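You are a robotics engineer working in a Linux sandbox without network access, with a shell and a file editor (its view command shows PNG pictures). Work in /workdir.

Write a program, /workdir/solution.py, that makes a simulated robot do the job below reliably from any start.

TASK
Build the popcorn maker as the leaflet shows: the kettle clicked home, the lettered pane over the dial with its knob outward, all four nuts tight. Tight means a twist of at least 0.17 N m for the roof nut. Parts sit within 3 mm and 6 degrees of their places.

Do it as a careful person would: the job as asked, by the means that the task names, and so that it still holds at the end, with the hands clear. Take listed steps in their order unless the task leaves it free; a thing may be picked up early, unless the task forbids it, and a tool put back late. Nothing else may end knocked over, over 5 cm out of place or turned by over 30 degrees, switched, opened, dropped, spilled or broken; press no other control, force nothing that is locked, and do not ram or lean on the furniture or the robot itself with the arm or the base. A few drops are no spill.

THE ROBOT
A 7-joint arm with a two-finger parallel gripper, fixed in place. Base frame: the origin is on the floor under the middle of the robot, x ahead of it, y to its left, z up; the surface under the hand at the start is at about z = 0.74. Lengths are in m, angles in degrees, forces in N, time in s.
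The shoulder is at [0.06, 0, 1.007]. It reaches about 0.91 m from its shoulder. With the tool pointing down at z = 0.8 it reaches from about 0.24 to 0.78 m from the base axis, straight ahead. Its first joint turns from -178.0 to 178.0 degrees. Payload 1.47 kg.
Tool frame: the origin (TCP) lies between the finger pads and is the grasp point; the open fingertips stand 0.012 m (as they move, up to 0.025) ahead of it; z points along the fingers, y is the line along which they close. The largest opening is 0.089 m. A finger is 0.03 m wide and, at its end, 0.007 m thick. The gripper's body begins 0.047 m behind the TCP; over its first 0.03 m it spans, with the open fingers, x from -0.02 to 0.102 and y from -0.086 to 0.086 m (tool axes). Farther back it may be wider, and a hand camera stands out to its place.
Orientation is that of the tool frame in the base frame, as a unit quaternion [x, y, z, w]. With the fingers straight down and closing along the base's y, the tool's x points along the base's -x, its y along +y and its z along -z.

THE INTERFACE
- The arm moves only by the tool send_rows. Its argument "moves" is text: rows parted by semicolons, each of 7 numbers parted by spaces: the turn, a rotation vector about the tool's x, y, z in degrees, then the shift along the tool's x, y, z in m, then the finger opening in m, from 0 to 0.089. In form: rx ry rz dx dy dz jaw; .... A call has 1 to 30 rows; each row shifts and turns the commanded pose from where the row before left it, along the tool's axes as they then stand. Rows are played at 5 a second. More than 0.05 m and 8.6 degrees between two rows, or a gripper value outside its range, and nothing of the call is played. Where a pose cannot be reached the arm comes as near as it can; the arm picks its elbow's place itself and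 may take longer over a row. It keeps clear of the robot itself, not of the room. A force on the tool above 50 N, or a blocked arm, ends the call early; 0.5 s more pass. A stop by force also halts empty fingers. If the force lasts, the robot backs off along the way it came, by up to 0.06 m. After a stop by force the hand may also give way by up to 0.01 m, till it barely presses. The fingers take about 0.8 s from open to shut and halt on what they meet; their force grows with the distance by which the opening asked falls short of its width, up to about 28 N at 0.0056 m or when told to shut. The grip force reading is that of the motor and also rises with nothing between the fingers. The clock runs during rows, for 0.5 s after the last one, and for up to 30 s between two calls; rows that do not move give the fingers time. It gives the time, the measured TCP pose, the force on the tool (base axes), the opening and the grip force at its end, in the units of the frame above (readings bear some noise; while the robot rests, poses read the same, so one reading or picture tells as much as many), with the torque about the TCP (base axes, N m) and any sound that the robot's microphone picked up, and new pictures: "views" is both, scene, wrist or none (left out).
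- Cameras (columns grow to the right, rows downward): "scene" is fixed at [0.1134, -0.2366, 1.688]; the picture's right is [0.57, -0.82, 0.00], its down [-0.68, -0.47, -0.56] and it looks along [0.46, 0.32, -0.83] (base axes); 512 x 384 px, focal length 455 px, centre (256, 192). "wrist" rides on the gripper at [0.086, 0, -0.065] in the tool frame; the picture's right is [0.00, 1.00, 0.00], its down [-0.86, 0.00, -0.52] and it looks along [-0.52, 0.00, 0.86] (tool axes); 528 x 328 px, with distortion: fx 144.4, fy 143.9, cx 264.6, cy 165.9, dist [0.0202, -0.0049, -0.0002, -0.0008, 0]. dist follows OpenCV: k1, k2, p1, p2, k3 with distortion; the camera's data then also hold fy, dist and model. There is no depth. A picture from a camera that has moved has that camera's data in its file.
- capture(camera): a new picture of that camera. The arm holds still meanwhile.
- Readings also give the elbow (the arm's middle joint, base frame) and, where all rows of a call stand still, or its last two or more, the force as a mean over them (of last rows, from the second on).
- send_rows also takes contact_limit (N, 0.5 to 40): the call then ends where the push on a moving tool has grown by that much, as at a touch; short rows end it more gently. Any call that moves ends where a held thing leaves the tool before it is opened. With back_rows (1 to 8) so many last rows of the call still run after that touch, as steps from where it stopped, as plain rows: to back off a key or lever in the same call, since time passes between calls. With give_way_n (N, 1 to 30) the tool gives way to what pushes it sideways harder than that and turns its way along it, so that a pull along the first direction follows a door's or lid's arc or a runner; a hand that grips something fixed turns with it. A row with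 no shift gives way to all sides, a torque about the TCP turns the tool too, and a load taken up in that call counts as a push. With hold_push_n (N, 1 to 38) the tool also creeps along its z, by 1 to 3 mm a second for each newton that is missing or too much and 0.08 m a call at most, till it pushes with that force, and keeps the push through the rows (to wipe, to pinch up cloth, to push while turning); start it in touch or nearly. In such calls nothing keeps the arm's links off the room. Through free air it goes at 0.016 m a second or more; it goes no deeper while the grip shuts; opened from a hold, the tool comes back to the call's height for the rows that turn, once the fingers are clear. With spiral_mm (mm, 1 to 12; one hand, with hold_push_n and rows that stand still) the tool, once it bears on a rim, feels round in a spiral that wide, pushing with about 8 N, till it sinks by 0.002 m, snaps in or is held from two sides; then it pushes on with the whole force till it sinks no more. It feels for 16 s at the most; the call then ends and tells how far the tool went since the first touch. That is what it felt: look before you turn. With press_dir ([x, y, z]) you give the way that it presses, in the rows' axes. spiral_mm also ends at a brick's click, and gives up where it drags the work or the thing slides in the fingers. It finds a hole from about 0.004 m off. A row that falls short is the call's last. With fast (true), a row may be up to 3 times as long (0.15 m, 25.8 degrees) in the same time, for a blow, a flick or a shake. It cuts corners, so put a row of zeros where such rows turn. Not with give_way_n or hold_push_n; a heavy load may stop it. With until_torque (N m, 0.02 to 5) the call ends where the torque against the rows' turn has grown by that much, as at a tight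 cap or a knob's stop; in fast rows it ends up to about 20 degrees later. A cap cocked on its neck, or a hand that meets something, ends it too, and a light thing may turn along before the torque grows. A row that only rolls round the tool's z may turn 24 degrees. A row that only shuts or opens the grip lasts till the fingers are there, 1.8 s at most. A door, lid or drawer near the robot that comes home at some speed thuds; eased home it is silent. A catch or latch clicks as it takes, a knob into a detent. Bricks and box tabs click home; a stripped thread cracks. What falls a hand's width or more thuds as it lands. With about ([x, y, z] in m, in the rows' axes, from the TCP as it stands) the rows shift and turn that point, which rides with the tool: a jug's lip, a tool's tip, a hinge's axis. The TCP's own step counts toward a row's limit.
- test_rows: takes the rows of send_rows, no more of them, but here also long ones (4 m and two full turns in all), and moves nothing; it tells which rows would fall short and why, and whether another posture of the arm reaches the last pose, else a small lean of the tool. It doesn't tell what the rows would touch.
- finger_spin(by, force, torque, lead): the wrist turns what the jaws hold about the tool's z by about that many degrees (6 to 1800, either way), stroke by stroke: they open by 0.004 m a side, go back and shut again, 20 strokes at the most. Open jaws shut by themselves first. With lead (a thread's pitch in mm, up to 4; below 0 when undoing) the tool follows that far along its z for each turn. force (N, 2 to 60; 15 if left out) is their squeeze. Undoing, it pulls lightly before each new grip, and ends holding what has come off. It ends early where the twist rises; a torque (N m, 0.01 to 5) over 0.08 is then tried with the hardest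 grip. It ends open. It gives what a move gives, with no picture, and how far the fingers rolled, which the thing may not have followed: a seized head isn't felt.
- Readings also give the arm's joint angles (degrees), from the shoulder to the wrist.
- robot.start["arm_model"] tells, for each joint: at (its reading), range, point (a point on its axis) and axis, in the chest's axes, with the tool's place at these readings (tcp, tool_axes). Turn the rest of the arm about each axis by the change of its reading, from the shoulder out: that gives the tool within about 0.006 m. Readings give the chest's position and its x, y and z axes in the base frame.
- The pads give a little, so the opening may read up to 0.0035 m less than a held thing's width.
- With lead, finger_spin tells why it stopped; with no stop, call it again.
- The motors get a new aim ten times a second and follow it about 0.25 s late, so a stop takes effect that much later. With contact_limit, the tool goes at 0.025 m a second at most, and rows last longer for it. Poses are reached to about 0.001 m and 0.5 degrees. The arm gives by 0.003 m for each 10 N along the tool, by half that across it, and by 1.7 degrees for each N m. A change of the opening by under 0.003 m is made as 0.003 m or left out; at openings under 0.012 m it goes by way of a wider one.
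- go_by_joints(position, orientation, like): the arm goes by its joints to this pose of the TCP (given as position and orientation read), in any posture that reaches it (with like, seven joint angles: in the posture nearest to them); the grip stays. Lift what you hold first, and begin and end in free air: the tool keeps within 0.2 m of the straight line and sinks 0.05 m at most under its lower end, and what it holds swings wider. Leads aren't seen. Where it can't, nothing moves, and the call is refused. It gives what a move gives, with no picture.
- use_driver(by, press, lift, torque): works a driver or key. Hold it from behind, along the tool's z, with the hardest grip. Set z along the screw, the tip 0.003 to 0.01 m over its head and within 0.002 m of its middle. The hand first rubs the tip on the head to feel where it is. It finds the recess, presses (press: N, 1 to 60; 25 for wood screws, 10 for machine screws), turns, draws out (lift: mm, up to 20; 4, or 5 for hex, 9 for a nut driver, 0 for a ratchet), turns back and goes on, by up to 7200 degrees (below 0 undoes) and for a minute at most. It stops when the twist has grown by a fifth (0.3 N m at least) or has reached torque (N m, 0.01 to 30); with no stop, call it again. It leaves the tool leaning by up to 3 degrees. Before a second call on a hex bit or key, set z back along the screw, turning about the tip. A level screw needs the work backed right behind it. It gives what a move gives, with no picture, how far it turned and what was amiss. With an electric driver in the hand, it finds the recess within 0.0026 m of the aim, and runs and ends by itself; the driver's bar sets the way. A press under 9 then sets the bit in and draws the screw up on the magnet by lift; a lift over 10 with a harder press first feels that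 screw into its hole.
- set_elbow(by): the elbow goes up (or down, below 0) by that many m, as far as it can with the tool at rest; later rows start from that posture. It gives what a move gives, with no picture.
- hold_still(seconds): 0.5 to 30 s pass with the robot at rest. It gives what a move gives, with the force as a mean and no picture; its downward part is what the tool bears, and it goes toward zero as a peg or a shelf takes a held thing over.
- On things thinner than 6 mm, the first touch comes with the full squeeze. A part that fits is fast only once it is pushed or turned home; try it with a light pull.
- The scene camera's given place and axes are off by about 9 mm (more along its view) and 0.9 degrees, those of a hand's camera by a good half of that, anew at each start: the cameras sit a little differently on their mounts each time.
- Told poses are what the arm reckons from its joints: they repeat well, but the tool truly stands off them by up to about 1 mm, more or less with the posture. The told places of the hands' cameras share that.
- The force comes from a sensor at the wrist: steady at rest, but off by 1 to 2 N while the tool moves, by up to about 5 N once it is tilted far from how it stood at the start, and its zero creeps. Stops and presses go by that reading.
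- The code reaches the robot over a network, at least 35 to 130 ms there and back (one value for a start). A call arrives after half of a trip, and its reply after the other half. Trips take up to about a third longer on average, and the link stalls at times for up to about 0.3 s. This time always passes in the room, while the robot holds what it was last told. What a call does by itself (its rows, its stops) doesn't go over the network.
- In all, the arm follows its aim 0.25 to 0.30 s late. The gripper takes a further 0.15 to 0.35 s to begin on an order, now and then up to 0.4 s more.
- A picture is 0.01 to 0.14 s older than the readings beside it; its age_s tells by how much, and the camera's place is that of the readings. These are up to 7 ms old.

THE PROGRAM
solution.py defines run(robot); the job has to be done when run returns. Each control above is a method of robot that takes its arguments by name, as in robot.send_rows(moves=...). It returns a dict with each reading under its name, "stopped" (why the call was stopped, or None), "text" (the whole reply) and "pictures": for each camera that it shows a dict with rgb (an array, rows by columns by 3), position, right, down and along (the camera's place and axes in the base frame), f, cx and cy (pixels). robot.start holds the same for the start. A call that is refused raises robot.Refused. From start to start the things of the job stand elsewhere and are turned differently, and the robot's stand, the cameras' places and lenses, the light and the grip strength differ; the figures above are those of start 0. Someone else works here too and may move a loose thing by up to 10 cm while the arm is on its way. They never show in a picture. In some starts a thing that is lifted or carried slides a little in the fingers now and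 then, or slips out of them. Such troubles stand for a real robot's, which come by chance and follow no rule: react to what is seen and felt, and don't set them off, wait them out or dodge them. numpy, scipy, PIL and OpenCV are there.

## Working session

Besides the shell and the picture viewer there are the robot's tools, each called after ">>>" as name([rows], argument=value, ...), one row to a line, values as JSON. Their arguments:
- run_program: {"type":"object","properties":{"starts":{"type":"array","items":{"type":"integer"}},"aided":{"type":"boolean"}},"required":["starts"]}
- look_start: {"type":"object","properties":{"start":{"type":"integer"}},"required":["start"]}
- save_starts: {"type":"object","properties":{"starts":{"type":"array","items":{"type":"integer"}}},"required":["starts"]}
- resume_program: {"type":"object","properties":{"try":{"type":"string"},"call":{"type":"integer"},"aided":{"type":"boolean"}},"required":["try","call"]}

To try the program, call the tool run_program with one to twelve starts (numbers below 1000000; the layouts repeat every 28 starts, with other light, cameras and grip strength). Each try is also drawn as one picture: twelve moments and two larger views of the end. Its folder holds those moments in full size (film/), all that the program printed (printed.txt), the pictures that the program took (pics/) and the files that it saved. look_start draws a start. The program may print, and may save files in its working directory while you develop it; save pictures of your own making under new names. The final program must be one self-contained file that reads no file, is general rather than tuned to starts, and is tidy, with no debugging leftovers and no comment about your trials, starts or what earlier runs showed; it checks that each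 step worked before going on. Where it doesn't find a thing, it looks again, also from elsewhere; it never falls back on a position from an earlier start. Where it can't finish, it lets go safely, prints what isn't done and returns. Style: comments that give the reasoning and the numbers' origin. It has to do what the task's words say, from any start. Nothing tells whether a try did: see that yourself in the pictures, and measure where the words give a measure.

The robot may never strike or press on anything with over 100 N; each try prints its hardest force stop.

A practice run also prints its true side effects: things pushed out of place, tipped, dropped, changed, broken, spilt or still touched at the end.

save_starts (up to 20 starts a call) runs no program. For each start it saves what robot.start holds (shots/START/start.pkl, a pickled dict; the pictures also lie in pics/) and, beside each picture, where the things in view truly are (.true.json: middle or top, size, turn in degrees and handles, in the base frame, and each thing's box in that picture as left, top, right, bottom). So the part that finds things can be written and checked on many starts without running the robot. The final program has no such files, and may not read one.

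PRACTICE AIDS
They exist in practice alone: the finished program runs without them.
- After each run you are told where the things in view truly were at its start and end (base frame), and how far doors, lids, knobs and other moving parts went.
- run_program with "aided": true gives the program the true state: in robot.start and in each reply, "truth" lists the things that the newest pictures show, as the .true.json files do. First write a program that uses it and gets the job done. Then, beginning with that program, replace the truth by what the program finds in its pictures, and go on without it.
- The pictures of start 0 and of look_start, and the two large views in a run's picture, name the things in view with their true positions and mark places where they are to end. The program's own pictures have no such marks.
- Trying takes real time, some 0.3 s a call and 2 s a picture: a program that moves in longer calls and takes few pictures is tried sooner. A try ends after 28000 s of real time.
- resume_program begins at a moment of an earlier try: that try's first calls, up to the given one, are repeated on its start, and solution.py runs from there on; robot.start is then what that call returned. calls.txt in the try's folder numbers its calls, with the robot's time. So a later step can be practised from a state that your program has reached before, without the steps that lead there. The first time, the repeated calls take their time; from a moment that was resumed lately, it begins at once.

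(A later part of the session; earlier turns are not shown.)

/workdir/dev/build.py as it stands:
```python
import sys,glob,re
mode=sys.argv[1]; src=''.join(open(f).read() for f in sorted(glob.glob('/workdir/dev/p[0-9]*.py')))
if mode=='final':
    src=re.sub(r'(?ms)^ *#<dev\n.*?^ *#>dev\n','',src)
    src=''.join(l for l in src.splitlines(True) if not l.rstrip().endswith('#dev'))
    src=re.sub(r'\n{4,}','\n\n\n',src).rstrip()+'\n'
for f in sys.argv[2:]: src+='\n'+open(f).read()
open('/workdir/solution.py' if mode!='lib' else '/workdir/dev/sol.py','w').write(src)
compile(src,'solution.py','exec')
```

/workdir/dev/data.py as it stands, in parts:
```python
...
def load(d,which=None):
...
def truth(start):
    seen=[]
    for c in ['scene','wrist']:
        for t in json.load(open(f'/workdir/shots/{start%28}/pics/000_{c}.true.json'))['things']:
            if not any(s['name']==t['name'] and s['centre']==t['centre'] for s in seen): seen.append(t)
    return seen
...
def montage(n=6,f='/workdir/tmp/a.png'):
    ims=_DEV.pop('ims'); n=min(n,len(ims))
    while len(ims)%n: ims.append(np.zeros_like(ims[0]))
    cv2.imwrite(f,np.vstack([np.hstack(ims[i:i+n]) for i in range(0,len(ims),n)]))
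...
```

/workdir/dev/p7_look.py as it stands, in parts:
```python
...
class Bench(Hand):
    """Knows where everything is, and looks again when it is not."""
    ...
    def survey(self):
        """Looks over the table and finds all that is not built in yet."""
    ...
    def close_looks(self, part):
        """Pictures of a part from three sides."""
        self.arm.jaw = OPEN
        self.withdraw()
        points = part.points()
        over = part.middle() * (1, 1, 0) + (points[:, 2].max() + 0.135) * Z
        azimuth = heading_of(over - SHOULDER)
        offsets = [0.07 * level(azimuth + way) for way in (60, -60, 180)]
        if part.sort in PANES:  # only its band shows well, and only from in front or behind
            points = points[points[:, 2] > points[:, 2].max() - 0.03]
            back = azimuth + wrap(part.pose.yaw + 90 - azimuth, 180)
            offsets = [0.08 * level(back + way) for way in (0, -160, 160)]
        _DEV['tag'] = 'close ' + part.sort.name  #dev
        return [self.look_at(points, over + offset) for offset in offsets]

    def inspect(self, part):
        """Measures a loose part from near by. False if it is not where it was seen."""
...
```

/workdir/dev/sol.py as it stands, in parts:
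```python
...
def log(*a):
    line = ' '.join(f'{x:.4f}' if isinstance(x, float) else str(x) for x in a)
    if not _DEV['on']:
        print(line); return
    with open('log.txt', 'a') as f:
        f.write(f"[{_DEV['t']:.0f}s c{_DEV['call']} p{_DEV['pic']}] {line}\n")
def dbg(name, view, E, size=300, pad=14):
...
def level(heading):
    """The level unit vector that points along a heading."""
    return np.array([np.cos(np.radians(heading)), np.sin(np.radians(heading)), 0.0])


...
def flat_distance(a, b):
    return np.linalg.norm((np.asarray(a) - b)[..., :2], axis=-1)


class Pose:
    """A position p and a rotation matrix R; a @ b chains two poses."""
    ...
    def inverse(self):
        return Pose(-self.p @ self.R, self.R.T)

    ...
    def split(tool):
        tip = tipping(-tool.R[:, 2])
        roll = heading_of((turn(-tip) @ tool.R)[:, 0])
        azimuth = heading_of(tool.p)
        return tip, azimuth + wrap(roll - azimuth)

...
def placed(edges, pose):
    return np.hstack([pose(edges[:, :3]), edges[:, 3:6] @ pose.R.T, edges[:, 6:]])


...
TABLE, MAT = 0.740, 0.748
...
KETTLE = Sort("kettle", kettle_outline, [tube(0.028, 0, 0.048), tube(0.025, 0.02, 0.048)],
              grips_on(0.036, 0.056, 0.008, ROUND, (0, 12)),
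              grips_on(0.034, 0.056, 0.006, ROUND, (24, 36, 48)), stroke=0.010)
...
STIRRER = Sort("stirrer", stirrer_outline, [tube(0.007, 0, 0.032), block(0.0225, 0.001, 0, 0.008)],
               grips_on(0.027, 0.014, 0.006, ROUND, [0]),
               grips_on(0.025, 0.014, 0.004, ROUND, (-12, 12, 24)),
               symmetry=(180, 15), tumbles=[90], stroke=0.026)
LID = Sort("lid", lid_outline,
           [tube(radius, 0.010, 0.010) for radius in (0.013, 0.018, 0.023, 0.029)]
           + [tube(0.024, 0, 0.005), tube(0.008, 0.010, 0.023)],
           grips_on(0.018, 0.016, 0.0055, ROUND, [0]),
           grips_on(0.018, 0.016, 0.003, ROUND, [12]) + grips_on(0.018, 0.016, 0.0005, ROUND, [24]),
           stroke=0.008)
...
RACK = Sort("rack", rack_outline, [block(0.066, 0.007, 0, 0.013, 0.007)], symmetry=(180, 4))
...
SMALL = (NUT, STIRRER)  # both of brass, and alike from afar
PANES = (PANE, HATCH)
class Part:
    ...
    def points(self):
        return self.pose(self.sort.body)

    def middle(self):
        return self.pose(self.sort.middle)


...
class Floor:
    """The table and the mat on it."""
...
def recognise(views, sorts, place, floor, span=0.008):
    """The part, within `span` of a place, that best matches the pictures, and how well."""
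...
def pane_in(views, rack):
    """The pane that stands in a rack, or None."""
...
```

View /workdir/tmp/a.png

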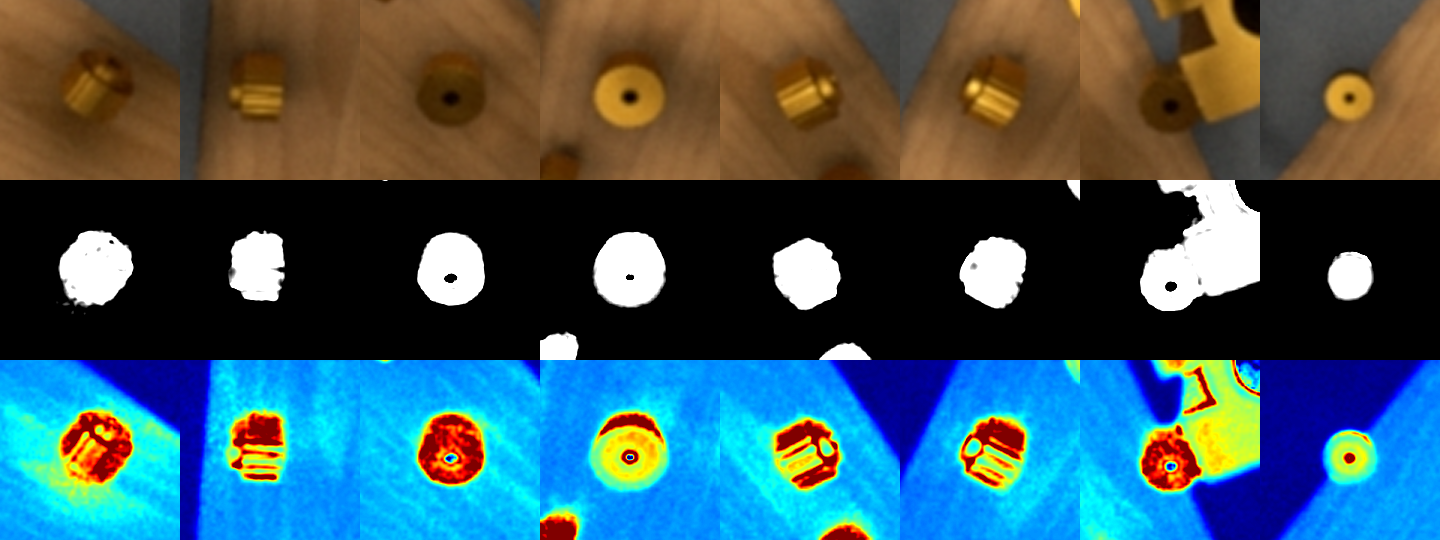

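```bash
cd /workdir && python3 - <<'E'
s=open('dev/p7_look.py').read()
s=s.replace('''        over = part.middle() * (1, 1, 0) + (points[:, 2].max() + 0.135) * Z
''','''        scale = 0.8 if part.sort in SMALL else 1.0
        over = part.middle() * (1, 1, 0) + (points[:, 2].max() + 0.135 * scale) * Z
''').replace("offsets = [0.07 * level(azimuth + way)","offsets = [0.07 * scale * level(azimuth + way)")
open('dev/p7_look.py','w').write(s)
E
cat > dev/x5.py <<'E'
import traceback
def run(robot):
    b=Bench(robot)
    try:
        b.survey()
        for p in sorted([p for p in b.parts if p.sort in (*SMALL,*PANES,KETTLE,LID)],key=lambda p:p.pose.p[1]):
            ok=b.inspect(p); log('->',p.sort.name,ok)
    except Exception: log(traceback.format_exc()); print(traceback.format_exc()[-300:])
E
python3 dev/build.py dev dev/x5.py
```

```text
(no output)
```

>>> run_program(starts=[118,123,128,138,121,115], aided=true)

```text
start 118: the program ran to its end; ended at 245 s after 113 calls; force stops 0; side effects: none; picture: runs/020_start118/film.png
truly, at the start (base frame, m): popcorn maker base middle [0.664, -0.06, 0.839], turned -90.0 degrees; popcorn catcher middle [0.71, 0.114, 0.76], turned -176.0 degrees; kernel stirrer middle [0.337, -0.147, 0.756], turned -79.0 degrees; kettle lid middle [0.567, -0.259, 0.759], turned -101.0 degrees; corner post middle [0.523, 0.325, 0.81], turned -90.0 degrees; corner post middle [0.523, 0.255, 0.81], turned -90.0 degrees; corner post middle [0.523, 0.185, 0.81], turned -90.0 degrees; corner post middle [0.523, 0.115, 0.81], turned -90.0 degrees; side pane middle [0.726, -0.38, 0.807], turned -90.0 degrees; side pane middle [0.661, -0.38, 0.807], turned -90.0 degrees; side pane middle [0.596, -0.38, 0.807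], turned -90.0 degrees; hatch pane middle [0.525, -0.38, 0.807], turned -90.0 degrees; popcorn maker roof middle [0.668, 0.275, 0.767], turned -90.0 degrees; popping kettle middle [0.701, -0.186, 0.772], turned 84.0 degrees; roof nut middle [0.459, -0.026, 0.753], turned -93.0 degrees; roof nut middle [0.464, -0.169, 0.752], turned -87.0 degrees
truly, at the end (base frame, m): popcorn maker base middle [0.664, -0.06, 0.839], turned -90.0 degrees; popcorn catcher middle [0.71, 0.114, 0.76], turned -176.0 degrees; kernel stirrer middle [0.337, -0.147, 0.756], turned -79.0 degrees; corner post middle [0.523, 0.325, 0.81], turned -90.0 degrees; corner post middle [0.523, 0.255, 0.81], turned -90.0 degrees; corner post middle [0.523, 0.185, 0.81], turned -90.0 degrees; corner post middle [0.523, 0.115, 0.81], turned -90.0 degrees; side pane middle [0.726, -0.38, 0.807], turned -90.0 degrees; side pane middle [0.661, -0.38, 0.807], turned -90.0 degrees; side pane middle [0.596, -0.38, 0.807], turned -90.0 degrees; popcorn maker roof middle [0.668, 0.275, 0.767], turned -90.0 degrees; popping kettle middle [0.701, -0.186, 0.772], turned 84.0 degrees; roof nut middle [0.464, -0.169, 0.752], turned -87.0 degrees; roof nut middle [0.485, 0.056, 0.757], turned 110.0 degrees; popcorn maker board middle [0.623, -0.06, 0.756], turned -90.0 degrees

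start 123: the program ran to its end; ended at 249 s after 116 calls; force stops 0; side effects: none; picture: runs/020_start123/film.png
truly, at the start (base frame, m): popcorn maker base middle [0.664, -0.01, 0.839], turned -90.0 degrees; popcorn catcher middle [0.671, 0.207, 0.76], turned -60.0 degrees; kernel stirrer middle [0.357, -0.348, 0.756], turned 38.0 degrees; kettle lid middle [0.614, -0.147, 0.759], turned 25.0 degrees; corner post middle [0.523, 0.375, 0.81], turned -90.0 degrees; corner post middle [0.523, 0.305, 0.81], turned -90.0 degrees; corner post middle [0.523, 0.235, 0.81], turned -90.0 degrees; corner post middle [0.523, 0.165, 0.81], turned -90.0 degrees; side pane middle [0.726, -0.33, 0.807], turned -90.0 degrees; side pane middle [0.661, -0.33, 0.807], turned -90.0 degrees; side pane middle [0.596, -0.33, 0.807], turned -90.0 degrees; hatch pane middle [0.525, -0.33, 0.807], turned -90.0 degrees; popcorn maker roof middle [0.662, 0.396, 0.767], turned 74.0 degrees; popping kettle middle [0.775, -0.185, 0.769], turned 156.0 degrees; roof nut middle [0.515, -0.085, 0.757], turned -43.0 degrees; roof nut middle [0.472, 0.255, 0.752], turned 152.0 degrees
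truly, at the end (base frame, m): popcorn maker base middle [0.664, -0.01, 0.839], turned -90.0 degrees; popcorn catcher middle [0.671, 0.207, 0.76], turned -60.0 degrees; kernel stirrer middle [0.357, -0.348, 0.756], turned 38.0 degrees; kettle lid middle [0.614, -0.147, 0.759], turned 25.0 degrees; corner post middle [0.523, 0.375, 0.81], turned -90.0 degrees; corner post middle [0.523, 0.305, 0.81], turned -90.0 degrees; corner post middle [0.523, 0.235, 0.81], turned -90.0 degrees; corner post middle [0.523, 0.165, 0.81], turned -90.0 degrees; side pane middle [0.726, -0.33, 0.807], turned -90.0 degrees; side pane middle [0.661, -0.33, 0.807], turned -90.0 degrees; side pane middle [0.596, -0.33, 0.807], turned -90.0 degrees; hatch pane middle [0.525, -0.33, 0.807], turned -90.0 degrees; popcorn maker roof middle [0.662, 0.396, 0.767], turned 74.0 degrees; popping kettle middle [0.775, -0.185, 0.769], turned 156.0 degrees; roof nut middle [0.515, -0.085, 0.757], turned -43.0 degrees; roof nut middle [0.472, 0.255, 0.752], turned 152.0 degrees

start 128: the program ran to its end; ended at 238 s after 113 calls; force stops 0; side effects: none; picture: runs/020_start128/film.png
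truly, at the start (base frame, m): popcorn maker base middle [0.664, 0.09, 0.839], turned -90.0 degrees; popcorn catcher middle [0.613, 0.268, 0.76], turned -14.0 degrees; kernel stirrer middle [0.453, 0.227, 0.756], turned 160.0 degrees; kettle lid middle [0.781, -0.232, 0.756], turned 8.0 degrees; corner post middle [0.523, 0.475, 0.81], turned -90.0 degrees; corner post middle [0.523, 0.405, 0.81], turned -90.0 degrees; corner post middle [0.523, 0.335, 0.81], turned -90.0 degrees; corner post middle [0.523, 0.265, 0.81], turned -90.0 degrees; side pane middle [0.726, -0.23, 0.807], turned -90.0 degrees; side pane middle [0.661, -0.23, 0.807], turned -90.0 degrees; side pane middle [0.596, -0.23, 0.807], turned -90.0 degrees; hatch pane middle [0.525, -0.23, 0.807], turned -90.0 degrees; popcorn maker roof middle [0.667, 0.452, 0.767], turned -12.0 degrees; popping kettle middle [0.714, -0.115, 0.772], turned -119.0 degrees; roof nut middle [0.418, 0.119, 0.749], turned -168.0 degrees; roof nut middle [0.463, 0.273, 0.749], turned 163.0 degrees
truly, at the end (base frame, m): popcorn maker base middle [0.664, 0.09, 0.839], turned -90.0 degrees; popcorn catcher middle [0.613, 0.268, 0.76], turned -14.0 degrees; kernel stirrer middle [0.453, 0.227, 0.756], turned 160.0 degrees; kettle lid middle [0.781, -0.232, 0.756], turned 8.0 degrees; corner post middle [0.523, 0.475, 0.81], turned -90.0 degrees; corner post middle [0.523, 0.405, 0.81], turned -90.0 degrees; corner post middle [0.523, 0.335, 0.81], turned -90.0 degrees; corner post middle [0.523, 0.265, 0.81], turned -90.0 degrees; side pane middle [0.726, -0.23, 0.807], turned -90.0 degrees; side pane middle [0.661, -0.23, 0.807], turned -90.0 degrees; side pane middle [0.596, -0.23, 0.807], turned -90.0 degrees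; hatch pane middle [0.525, -0.23, 0.807], turned -90.0 degrees; popcorn maker roof middle [0.667, 0.452, 0.767], turned -12.0 degrees; popping kettle middle [0.714, -0.115, 0.772], turned -119.0 degrees; roof nut middle [0.463, 0.273, 0.749], turned 163.0 degrees; roof nut middle [0.47, 0.109, 0.749], turned -116.0 degrees

start 138: the program ran to its end; ended at 234 s after 112 calls; force stops 0; side effects: none; picture: runs/020_start138/film.png
truly, at the start (base frame, m): popcorn maker base middle [0.665, 0.049, 0.839], turned -173.0 degrees; popcorn catcher middle [0.728, 0.26, 0.76], turned -90.0 degrees; kernel stirrer middle [0.481, 0.069, 0.756], turned -2.0 degrees; kettle lid middle [0.655, -0.114, 0.759], turned 152.0 degrees; corner post middle [0.573, 0.475, 0.81], turned -90.0 degrees; corner post middle [0.573, 0.405, 0.81], turned -90.0 degrees; corner post middle [0.573, 0.335, 0.81], turned -90.0 degrees; corner post middle [0.573, 0.265, 0.81], turned -90.0 degrees; side pane middle [0.776, -0.23, 0.807], turned -90.0 degrees; side pane middle [0.711, -0.23, 0.807], turned -90.0 degrees; side pane middle [0.646, -0.23, 0.807], turned -90.0 degrees; hatch pane middle [0.575, -0.23, 0.807], turned -90.0 degrees; popcorn maker roof middle [0.718, 0.425, 0.767], turned -90.0 degrees; popping kettle middle [0.76, -0.105, 0.772], turned 139.0 degrees; roof nut middle [0.466, -0.004, 0.749], turned 153.0 degrees; roof nut middle [0.567, 0.181, 0.757], turned 98.0 degrees
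truly, at the end (base frame, m): popcorn maker base middle [0.665, 0.049, 0.839], turned -173.0 degrees; popcorn catcher middle [0.728, 0.26, 0.76], turned -90.0 degrees; kettle lid middle [0.655, -0.114, 0.759], turned 152.0 degrees; corner post middle [0.573, 0.475, 0.81], turned -90.0 degrees; corner post middle [0.573, 0.405, 0.81], turned -90.0 degrees; corner post middle [0.573, 0.335, 0.81], turned -90.0 degrees; corner post middle [0.573, 0.265, 0.81], turned -90.0 degrees; side pane middle [0.776, -0.23, 0.807], turned -90.0 degrees; side pane middle [0.711, -0.23, 0.807], turned -90.0 degrees; side pane middle [0.646, -0.23, 0.807], turned -90.0 degrees; popcorn maker roof middle [0.718, 0.425, 0.767], turned -90.0 degrees; popping kettle middle [0.76, -0.105, 0.772], turned 139.0 degrees; roof nut middle [0.567, 0.181, 0.757], turned 98.0 degrees; roof nut middle [0.445, 0.119, 0.749], turned -45.0 degrees; popcorn maker board middle [0.673, 0.09, 0.756], turned -90.0 degrees; popcorn maker leaflet middle [0.934, 0.315, 0.873], turned -90.0 degrees

start 121: the program ran to its end; ended at 244 s after 113 calls; force stops 0; side effects: none; picture: runs/020_start121/film.png
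truly, at the start (base frame, m): popcorn maker base middle [0.664, 0.09, 0.839], turned -90.0 degrees; popcorn catcher middle [0.625, 0.292, 0.76], turned -99.0 degrees; kernel stirrer middle [0.462, 0.056, 0.76], turned 180.0 degrees; kettle lid middle [0.588, -0.047, 0.759], turned -172.0 degrees; corner post middle [0.523, 0.475, 0.81], turned -90.0 degrees; corner post middle [0.523, 0.405, 0.81], turned -90.0 degrees; corner post middle [0.523, 0.335, 0.81], turned -90.0 degrees; corner post middle [0.523, 0.265, 0.81], turned -90.0 degrees; side pane middle [0.726, -0.23, 0.807], turned -90.0 degrees; side pane middle [0.661, -0.23, 0.807], turned -90.0 degrees; side pane middle [0.596, -0.23, 0.807], turned -90.0 degrees; hatch pane middle [0.525, -0.23, 0.807], turned -90.0 degrees; popcorn maker roof middle [0.659, 0.452, 0.767], turned 83.0 degrees; popping kettle middle [0.783, -0.085, 0.768], turned 106.0 degrees; roof nut middle [0.375, 0.205, 0.749], turned -76.0 degrees; roof nut middle [0.428, 0.205, 0.749], turned 58.0 degrees
truly, at the end (base frame, m): popcorn maker base middle [0.664, 0.09, 0.839], turned -90.0 degrees; popcorn catcher middle [0.625, 0.292, 0.76], turned -99.0 degrees; kettle lid middle [0.588, -0.047, 0.759], turned -172.0 degrees; corner post middle [0.523, 0.475, 0.81], turned -90.0 degrees; corner post middle [0.523, 0.405, 0.81], turned -90.0 degrees; corner post middle [0.523, 0.335, 0.81], turned -90.0 degrees; corner post middle [0.523, 0.265, 0.81], turned -90.0 degrees; side pane middle [0.726, -0.23, 0.807], turned -90.0 degrees; side pane middle [0.661, -0.23, 0.807], turned -90.0 degrees; side pane middle [0.596, -0.23, 0.807], turned -90.0 degrees; hatch pane middle [0.525, -0.23, 0.807], turned -90.0 degrees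; popcorn maker roof middle [0.659, 0.452, 0.767], turned 83.0 degrees; popping kettle middle [0.783, -0.085, 0.768], turned 106.0 degrees; roof nut middle [0.375, 0.205, 0.749], turned -76.0 degrees; roof nut middle [0.428, 0.205, 0.749], turned 58.0 degrees; popcorn maker board middle [0.623, 0.09, 0.756], turned -90.0 degrees

start 115: the program ran to its end; ended at 242 s after 113 calls; force stops 0; side effects: none; picture: runs/020_start115/film.png
truly, at the start (base frame, m): popcorn maker base middle [0.664, 0.04, 0.839], turned -90.0 degrees; popcorn catcher middle [0.707, 0.206, 0.76], turned 171.0 degrees; kernel stirrer middle [0.511, 0.062, 0.764], turned 162.0 degrees; kettle lid middle [0.61, -0.173, 0.759], turned 2.0 degrees; corner post middle [0.523, 0.425, 0.81], turned -90.0 degrees; corner post middle [0.523, 0.355, 0.81], turned -90.0 degrees; corner post middle [0.523, 0.285, 0.81], turned -90.0 degrees; corner post middle [0.523, 0.215, 0.81], turned -90.0 degrees; side pane middle [0.726, -0.28, 0.807], turned -90.0 degrees; side pane middle [0.661, -0.28, 0.807], turned -90.0 degrees; side pane middle [0.596, -0.28, 0.807], turned -90.0 degrees; hatch pane middle [0.525, -0.28, 0.807], turned -90.0 degrees; popcorn maker roof middle [0.668, 0.403, 0.767], turned -74.0 degrees; popping kettle middle [0.755, -0.15, 0.772], turned 25.0 degrees; roof nut middle [0.463, -0.079, 0.752], turned 90.0 degrees; roof nut middle [0.36, 0.237, 0.749], turned -148.0 degrees
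truly, at the end (base frame, m): popcorn maker base middle [0.664, 0.04, 0.839], turned -90.0 degrees; popcorn catcher middle [0.707, 0.206, 0.76], turned 171.0 degrees; kernel stirrer middle [0.511, 0.062, 0.764], turned 162.0 degrees; kettle lid middle [0.61, -0.173, 0.759], turned 2.0 degrees; corner post middle [0.523, 0.425, 0.81], turned -90.0 degrees; corner post middle [0.523, 0.355, 0.81], turned -90.0 degrees; corner post middle [0.523, 0.285, 0.81], turned -90.0 degrees; corner post middle [0.523, 0.215, 0.81], turned -90.0 degrees; side pane middle [0.726, -0.28, 0.807], turned -90.0 degrees; side pane middle [0.661, -0.28, 0.807], turned -90.0 degrees; side pane middle [0.596, -0.28, 0.807], turned -90.0 degrees; hatch pane middle [0.525, -0.28, 0.807], turned -90.0 degrees; popcorn maker roof middle [0.668, 0.403, 0.767], turned -74.0 degrees; popping kettle middle [0.755, -0.15, 0.772], turned 25.0 degrees; roof nut middle [0.463, -0.079, 0.752], turned 90.0 degrees; roof nut middle [0.36, 0.237, 0.749], turned -148.0 degrees
```

```bash
cd /workdir; for r in runs/020*; do echo $r; grep -h "cal\|dial\|leaflet\|Error\|Failed\|elbow" $r/log.txt | cut -d']' -f2- | cut -c1-110 | tr '\n' '|' | cut -c1-330; echo; grep -h found $r/log.txt | awk '{printf "%s %.2f,", substr($5,1,3), $NF}'; echo; done
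```

```text
runs/020_start115
 cal <0.6678 0.0403 0.7984 yaw -0.1 tilt 0.0> [-0.0025  0.0008  0.0014 -0.1597  0.0348  0.2475] 0.9804|   dial [0.6 1.  0.  1. ]|   leaflet 0.7810 0.0705 0.5045|   elbow [28.3, 31.9, -37.4, 78.9, 19.1, 75.6, 86.7]| set_elbow {'by': 0.3} <0.6668 0.0149 0.9729 yaw -96.3 tilt 179.7> gap 0.0888 F [0.  0.1 0.2] | None | ft_torq|   el

roo 0.81,cat 0.92,pos 0.71,pos 0.70,pos 0.68,pos 0.65,rac 0.75,rac 0.74,rac 0.72,rac 0.66,ket 0.57,lid 0.87,nut 0.70,nut 0.69,nut 0.62,nut 0.51,sti 0.49,
runs/020_start118
 cal <0.6686 -0.0601 0.7982 yaw -0.4 tilt 0.0> [ 0.0044 -0.0025 -0.0003 -0.1822  0.536   0.3421] 0.9750|   dial [0.6 1.  0.  1. ]|   leaflet 0.7897 -0.0405 0.3895|   elbow [24.8, 33.8, -44.7, 79.2, 23.5, 76.5, 84.2]| set_elbow {'by': 0.3} <0.6617 -0.0738 0.9732 yaw -104.7 tilt 179.7> gap 0.0888 F [ 0.2 -0.3  0. ] | None | ft|   

roo 0.71,cat 0.93,pos 0.65,pos 0.55,pos 0.51,pos 0.44,rac 0.73,rac 0.70,rac 0.70,rac 0.67,ket 0.63,lid 0.74,nut 0.75,nut 0.63,sti 0.56,nut 0.54,nut 0.53,
runs/020_start121
 cal <0.6676 0.0891 0.7992 yaw -0.2 tilt 0.0> [-0.0057  0.005   0.0037  0.2701 -0.0143 -0.053 ] 0.9732|   dial [0.6 1.  0.  1. ]|   leaflet 0.7827 0.1196 0.5576|   elbow [30.3, 33.1, -35.4, 76.2, 18.8, 76.7, 87.0]| set_elbow {'by': 0.3} <0.6713 0.0597 0.9735 yaw -91.9 tilt 179.7> gap 0.0889 F [0.1 0.2 0.6] | None | ft_torq|   el

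roo 0.79,cat 0.94,pos 0.72,pos 0.67,pos 0.66,pos 0.64,rac 0.71,rac 0.70,rac 0.69,rac 0.66,ket 0.58,lid 0.93,nut 0.76,nut 0.76,nut 0.72,nut 0.68,sti 0.55,
runs/020_start123
 cal <0.6681 -0.0103 0.7978 yaw 0.2 tilt 0.0> [-0.0021  0.0017 -0.004  -0.2888 -0.6128 -0.6723] 0.9696|   dial [0.6 1.  0.  1. ]|   leaflet 0.7801 0.0201 0.4521|   elbow [26.2, 33.1, -42.2, 79.0, 22.4, 76.2, 84.7]| set_elbow {'by': 0.3} <0.6657 -0.0392 0.9728 yaw -101.2 tilt 179.7> gap 0.0888 F [0. 0. 0.] | None | ft_torqu|   el

roo 0.67,cat 0.90,pos 0.55,pos 0.54,pos 0.52,pos 0.44,rac 0.71,rac 0.71,rac 0.66,rac 0.64,ket 0.49,lid 0.91,nut 0.68,nut 0.67,nut 0.63,nut 0.58,sti 0.45,
runs/020_start128
 cal <0.6677 0.0901 0.7979 yaw 0.0 tilt 0.0> [ 0.001   0.0037 -0.001   0.3676  0.1902 -0.2404] 0.9768|   dial [0.6 1.  0.  1. ]|   leaflet 0.7807 0.1203 0.5603|   elbow [31.2, 32.7, -35.4, 76.9, 18.9, 76.3, 87.1]| set_elbow {'by': 0.3} <0.6686 0.0682 0.9731 yaw -91.5 tilt 179.9> gap 0.0888 F [-0.2  0.2 -0.3] | None | ft_t|   elb

roo 0.80,cat 0.95,pos 0.75,pos 0.72,pos 0.72,pos 0.67,rac 0.80,rac 0.79,rac 0.73,rac 0.68,ket 0.59,lid 0.76,nut 0.79,nut 0.75,nut 0.69,nut 0.59,sti 0.52,
runs/020_start138
 cal <0.6660 0.0462 0.7982 yaw 7.1 tilt 0.0> [ 0.0035  0.0011  0.0067 -0.3196  0.3027  0.4616] 0.9714|   dial [0.6 0.  1.  1. ]|   leaflet 0.8390 0.1028 0.5428|   elbow [29.3, 32.2, -37.5, 78.5, 19.7, 75.8, 86.7]| set_elbow {'by': 0.3} <0.6670 0.0267 0.9729 yaw -95.5 tilt 179.8> gap 0.0887 F [0.  0.3 0. ] | None | ft_torq|   elb

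roo 0.72,cat 0.89,pos 0.64,pos 0.56,pos 0.52,pos 0.48,rac 0.77,rac 0.75,rac 0.75,rac 0.67,ket 0.55,lid 0.91,nut 0.65,nut 0.64,nut 0.59,sti 0.48,nut 0.45,
```

```bash
cd /workdir && grep -h elbow runs/020_start115/log.txt | cut -c1-90 | head -6; cat > tmp/m9.py <<'E'
import sys,time; sys.path.insert(0,'/workdir/dev')
from data import *
import sol
L=[]; sol.log=lambda *a:L.append(a)
what=sys.argv[1].split(',')
for d in sorted(glob.glob('/workdir/runs/020*')):
    vs=load(d); st=int(d[-3:]); T=truth(st); cl=[v for v in vs if v.meta['tag'].startswith('close')]
    fl=Floor.__new__(Floor); post=[t for t in T if 'post' in t['name']]; fl.pose=Pose((post[0]['centre'][0]+.0995,np.mean([t['centre'][1] for t in post])-.28,MAT))
    for k in range(0,len(cl),3):
        tr=cl[k:k+3]; tag=tr[0].meta['tag'][6:]
        if not any(w in tag for w in what): continue
        aimp=np.mean([v.camera.p for v in tr],0); tt=[t for v in tr for t in v.meta['truth'] or []]+T
        key={'kettle':['popping'],'lid':['lid'],'nut':['nut','stirrer'],'stirrer':['nut','stirrer']}.get(tag,['pane'])
        t=min([t for t in tt if any(q in t['name'] for q in key)],key=lambda t:flat_distance(aimp,t['centre']) if key!=['pane'] else abs(t['centre'][0]-.025-tr[1].camera.p[0]-.05))
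        c=np.array(t['centre'])
        if key==['pane']:
            sc,r=recognise(tr,[RACK],c+(.004,0.002,0),fl); p=pane_in(tr,r.pose); e=L[-1]
            print(st,t['name'][:5],c[:2],'rack',r.pose.p[:2],round(r.pose.yaw,1),round(sc,2),*e[1:])
        else:
            if flat_distance(aimp,c)>.03 and tag in('nut','stirrer'): c=aimp; t=dict(name='?',tilt=-1,yaw=0)
            sc,p=recognise(tr,SMALL if 'nut' in key else [KETTLE if tag=='kettle' else LID],c+(.003,-.003,0),fl)
            print(st,t['name'][-7:],'tilt',t['tilt'],'yaw',t['yaw'],np.round((p.middle()-c)*1e3,1),' '.join('%s %.2f t%d y%d,'%r for r in sorted(L[-1][1],key=lambda r:-r[1])[:4]))
        if p and len(sys.argv)>2 and (key==['pane'] or p.pose.tilt>1 or p.sort is STIRRER):
            for v in tr: dbg(f'{st}',v,placed(p.sort.outline(p.pose.inverse()(v.camera.p)),p.pose),size=int(sys.argv[2]),pad=8)
if len(sys.argv)>2: montage(9)
E
python3 dev/build.py lib; python3 tmp/m9.py nut,stirrer,kettle,lid 170
```

```text
[74s c28 p13]   elbow [28.3, 31.9, -37.4, 78.9, 19.1, 75.6, 86.7]
[75s c29 p13] set_elbow {'by': 0.3} <0.6668 0.0149 0.9729 yaw -96.3 tilt 179.7> gap 0.0888
[75s c29 p13]   elbow [23.7, 30.3, -30.5, 79.0, 15.1, 74.8, 89.0]
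[86s c36 p16]   elbow [5.4, 39.0, -38.5, 71.1, 23.9, 77.7, 114.5]
[87s c37 p16] set_elbow {'by': 0.3} <0.6586 -0.2079 0.9575 yaw -146.1 tilt 179.7> gap 0.08
[87s c37 p16]   elbow [2.9, 38.1, -34.3, 70.8, 21.1, 77.1, 115.9]
115 tle lid tilt 0 yaw 2.0 [-0.2  0.3  0.5] lid 0.90 t0 y0,
115  kettle tilt 0 yaw 25.0 [-0.4  0.3  0. ] ket 0.57 t0 y0,
115 oof nut tilt 90 yaw 90.0 [-0.3  0.1  0.4] nut 0.63 t90 y-90, nut 0.52 t38 y1, nut 0.51 t36 y16, nut 0.51 t43 y148,
115 stirrer tilt 0 yaw 162.0 [-0.6  0.3  0. ] sti 0.68 t0 y160, sti 0.59 t0 y149, sti 0.58 t0 y-3, sti 0.54 t0 y104,
115 ? tilt -1 yaw 0 [   0.    -1.6 -126.8] nut 0.71 t0 y0, nut 0.68 t1 y0, nut 0.67 t3 y0, nut 0.58 t15 y1,
115 ? tilt -1 yaw 0 [   0.3   -2.  -186.4] nut 0.76 t0 y0, nut 0.67 t22 y135, nut 0.64 t27 y153, nut 0.62 t28 y180,
115 oof nut tilt 0 yaw -148.0 [-0.8 -0.6  0. ] nut 0.80 t0 y0, nut 0.61 t31 y59, nut 0.58 t41 y-178, nut 0.58 t33 y-61,
118 tle lid tilt 0 yaw -101.0 [ 0.9 -0.3  0.5] lid 0.78 t0 y0,
118  kettle tilt 0 yaw 84.0 [ 0.3 -0.1  0. ] ket 0.70 t0 y0,
118 oof nut tilt 90 yaw -87.0 [-0.5 -0.7  0.4] nut 0.64 t90 y-87, nut 0.59 t90 y91, nut 0.56 t90 y104, nut 0.54 t36 y15,
118 stirrer tilt 0 yaw -79.0 [ 0.3 -1.4  0. ] sti 0.71 t0 y100, sti 0.61 t0 y90, sti 0.58 t0 y117, sti 0.54 t0 y76,
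118 ? tilt -1 yaw 0 [   0.5    0.5 -116.6] nut 0.79 t0 y0, nut 0.61 t36 y147, nut 0.58 t37 y-105, nut 0.57 t34 y136,
118 oof nut tilt 90 yaw -93.0 [-0.3 -0.3 -0.6] nut 0.67 t90 y-93, nut 0.60 t90 y87, nut 0.59 t0 y0, nut 0.57 t35 y13,
118 ? tilt -1 yaw 0 [  -1.7    2.  -135.2] nut 0.66 t0 y0, nut 0.51 t30 y164, nut 0.50 t34 y45, nut 0.49 t42 y30,
121 ? tilt -1 yaw 0 [  -1.3   -5.4 -116.8] nut 0.74 t0 y0, nut 0.55 t41 y-107, nut 0.53 t38 y19, nut 0.53 t40 y-79,
121  kettle tilt 14 yaw 106.0 [-0.8 -1.1  0.7] ket 0.57 t13 y0, ket 0.57 t13 y0, ket 0.57 t14 y0, ket 0.41 t0 y0,
121 tle lid tilt 0 yaw -172.0 [-0.5 -0.6  0.5] lid 0.94 t0 y0,
121 stirrer tilt 11 yaw 180.0 [-0.6 -1.1  0.7] sti 0.69 t10 y0, sti 0.69 t11 y0, sti 0.69 t12 y-1, sti 0.56 t11 y166,
121 ? tilt -1 yaw 0 [   2.6   -3.4 -116.8] nut 0.76 t0 y0, nut 0.56 t40 y177, nut 0.55 t40 y-61, nut 0.55 t42 y-89,
121 oof nut tilt 0 yaw 58.0 [ 0.5 -1.3  0. ] nut 0.75 t0 y0, nut 0.56 t38 y-78, nut 0.54 t32 y90, nut 0.54 t35 y-166,
121 oof nut tilt 0 yaw -76.0 [-0.1 -0.9  0. ] nut 0.78 t0 y0, nut 0.58 t36 y-51, nut 0.57 t39 y-76, nut 0.56 t38 y48,
123 stirrer tilt 0 yaw 38.0 [0.4 1.2 0. ] sti 0.60 t0 y46, sti 0.60 t0 y31, sti 0.52 t0 y58, sti 0.50 t0 y16,
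123 ? tilt -1 yaw 0 [  -1.8    1.1 -121.9] nut 0.73 t0 y0, nut 0.59 t36 y-120, nut 0.59 t36 y-132, nut 0.58 t38 y-101,
123  kettle tilt 19 yaw 156.0 [-0.  -0.3 -0.5] ket 0.50 t19 y0, ket 0.42 t13 y0, ket 0.36 t8 y0, ket 0.31 t0 y0,
123 tle lid tilt 0 yaw 25.0 [0.3 0.1 0.5] lid 0.86 t0 y0,
123 oof nut tilt 0 yaw -43.0 [-0.3  0.3  0. ] nut 0.71 t0 y0, nut 0.56 t38 y-103, nut 0.56 t34 y151, nut 0.55 t37 y29,
123 ? tilt -1 yaw 0 [  -2.3    2.2 -122.1] nut 0.76 t0 y0, nut 0.60 t35 y46, nut 0.60 t39 y61, nut 0.59 t34 y-77,
123 oof nut tilt 44 yaw 152.0 [-0.6 -0.5 -0.1] nut 0.62 t43 y-93, nut 0.61 t43 y-100, nut 0.60 t44 y-78, nut 0.56 t39 y-64,
128 tle lid tilt 11 yaw 8.0 [-0.5 -0.  -0.7] lid 0.78 t12 y0, lid 0.78 t12 y0, lid 0.78 t12 y0, lid 0.60 t0 y0,
128  kettle tilt 0 yaw -119.0 [-0.2  0.1  0. ] ket 0.66 t0 y0,
128 ? tilt -1 yaw 0 [   2.2   -0.1 -120.4] nut 0.80 t0 y0, nut 0.60 t38 y-118, nut 0.60 t40 y-103, nut 0.59 t38 y121,
128 ? tilt -1 yaw 0 [   2.     0.1 -120.9] nut 0.65 t2 y0, nut 0.65 t2 y0, nut 0.51 t15 y1, nut 0.48 t35 y-77,
128 oof nut tilt 0 yaw -168.0 [0.2 0.1 0. ] nut 0.69 t0 y0, nut 0.51 t33 y44, nut 0.49 t37 y-179, nut 0.49 t39 y-77,
128 stirrer tilt 0 yaw 160.0 [ 0.1 -0.4  0. ] sti 0.69 t0 y161, sti 0.64 t0 y154, sti 0.56 t0 y-5, sti 0.53 t0 y60,
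128 oof nut tilt 0 yaw 163.0 [-0.6  0.2  0. ] nut 0.80 t0 y0, nut 0.61 t37 y166, nut 0.60 t31 y-63, nut 0.60 t36 y-73,
138 ? tilt -1 yaw 0 [   4.3   -1.8 -125.4] nut 0.66 t90 y-90, nut 0.54 t39 y-2, nut 0.53 t40 y-116, nut 0.53 t38 y15,
138 tle lid tilt 0 yaw 152.0 [0.2 1.2 0.5] lid 0.90 t0 y0,
138  kettle tilt 0 yaw 139.0 [0.1 1.3 0. ] ket 0.66 t0 y0,
138 oof nut tilt 0 yaw 153.0 [-0.3  0.3  0. ] nut 0.82 t0 y0, nut 0.60 t32 y-89, nut 0.60 t32 y-78, nut 0.57 t35 y153,
138 stirrer tilt 0 yaw -2.0 [-0.2  1.1  0. ] sti 0.69 t0 y-1, sti 0.60 t0 y167, sti 0.57 t0 y13, sti 0.55 t0 y155,
138 ? tilt -1 yaw 0 [   2.8   -0.2 -112.3] nut 0.68 t0 y0, nut 0.49 t31 y59, nut 0.48 t38 y163, nut 0.47 t39 y180,
138 oof nut tilt 0 yaw 98.0 [-0.6  0.8  0. ] nut 0.68 t0 y0, nut 0.59 t21 y90, nut 0.50 t36 y72, nut 0.50 t37 y-91,
```

View /workdir/tmp/a.png

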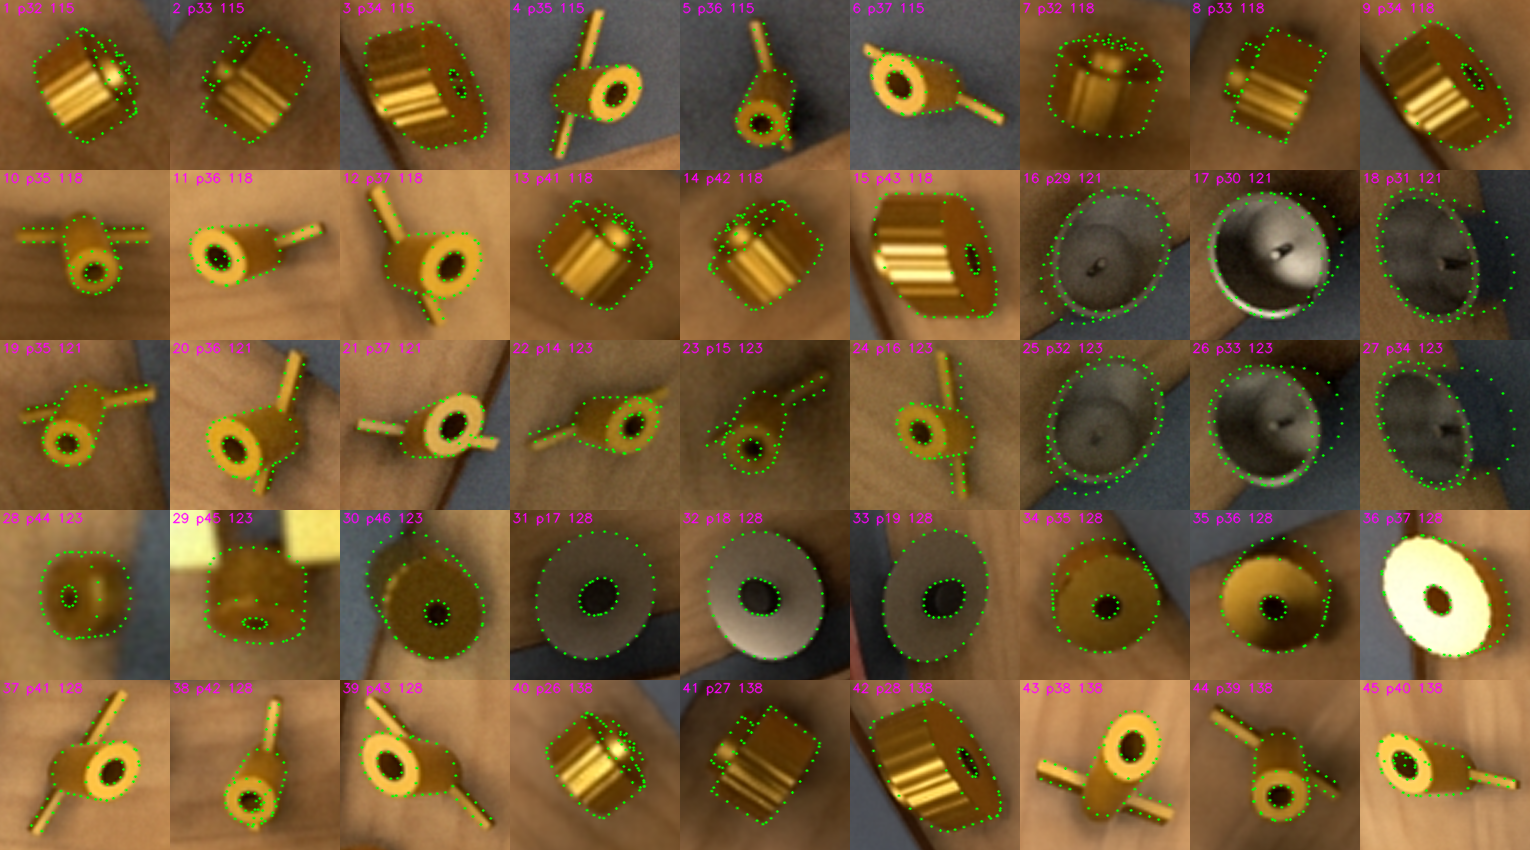

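```bash
cd /workdir && ls dev runs && wc -l dev/*.py
```

```text
dev:
build.py
data.py
e1.py
e2.py
e3.py
e4.py
kin.py
lg.sh
lib0.py
mont.py
p1_head.py
p2_arm.py
p3_vision.py
p4_parts.py
p5_find.py
p6_hand.py
p7_look.py
sol.py
vis0.py
vw.py
x1.py
x2.py
x3.py
x4.py
x5.py

runs:
002_start1
004_start2
005_start2
006_start2
007_start2
007_start3
008_start8
009_start8
010_start8
011_start8
012_start8
013_start8
014_start8
015_start8
016_start8
017_start112
017_start114
017_start116
017_start117
017_start118
017_start119
017_start121
017_start123
017_start125
017_start128
017_start132
017_start138
018_start118
019_start118
020_start115
020_start118
020_start121
020_start123
020_start128
020_start138
     9 dev/build.py
    33 dev/data.py
    19 dev/e1.py
    40 dev/e2.py
    55 dev/e3.py
    27 dev/e4.py
    28 dev/kin.py
    40 dev/lib0.py
     6 dev/mont.py
   131 dev/p1_head.py
   192 dev/p2_arm.py
   253 dev/p3_vision.py
   219 dev/p4_parts.py
   264 dev/p5_find.py
   241 dev/p6_hand.py
   190 dev/p7_look.py
  1490 dev/sol.py
    78 dev/vis0.py
    21 dev/vw.py
    60 dev/x1.py
     7 dev/x2.py
    95 dev/x3.py
    17 dev/x4.py
     8 dev/x5.py
  3523 total
```

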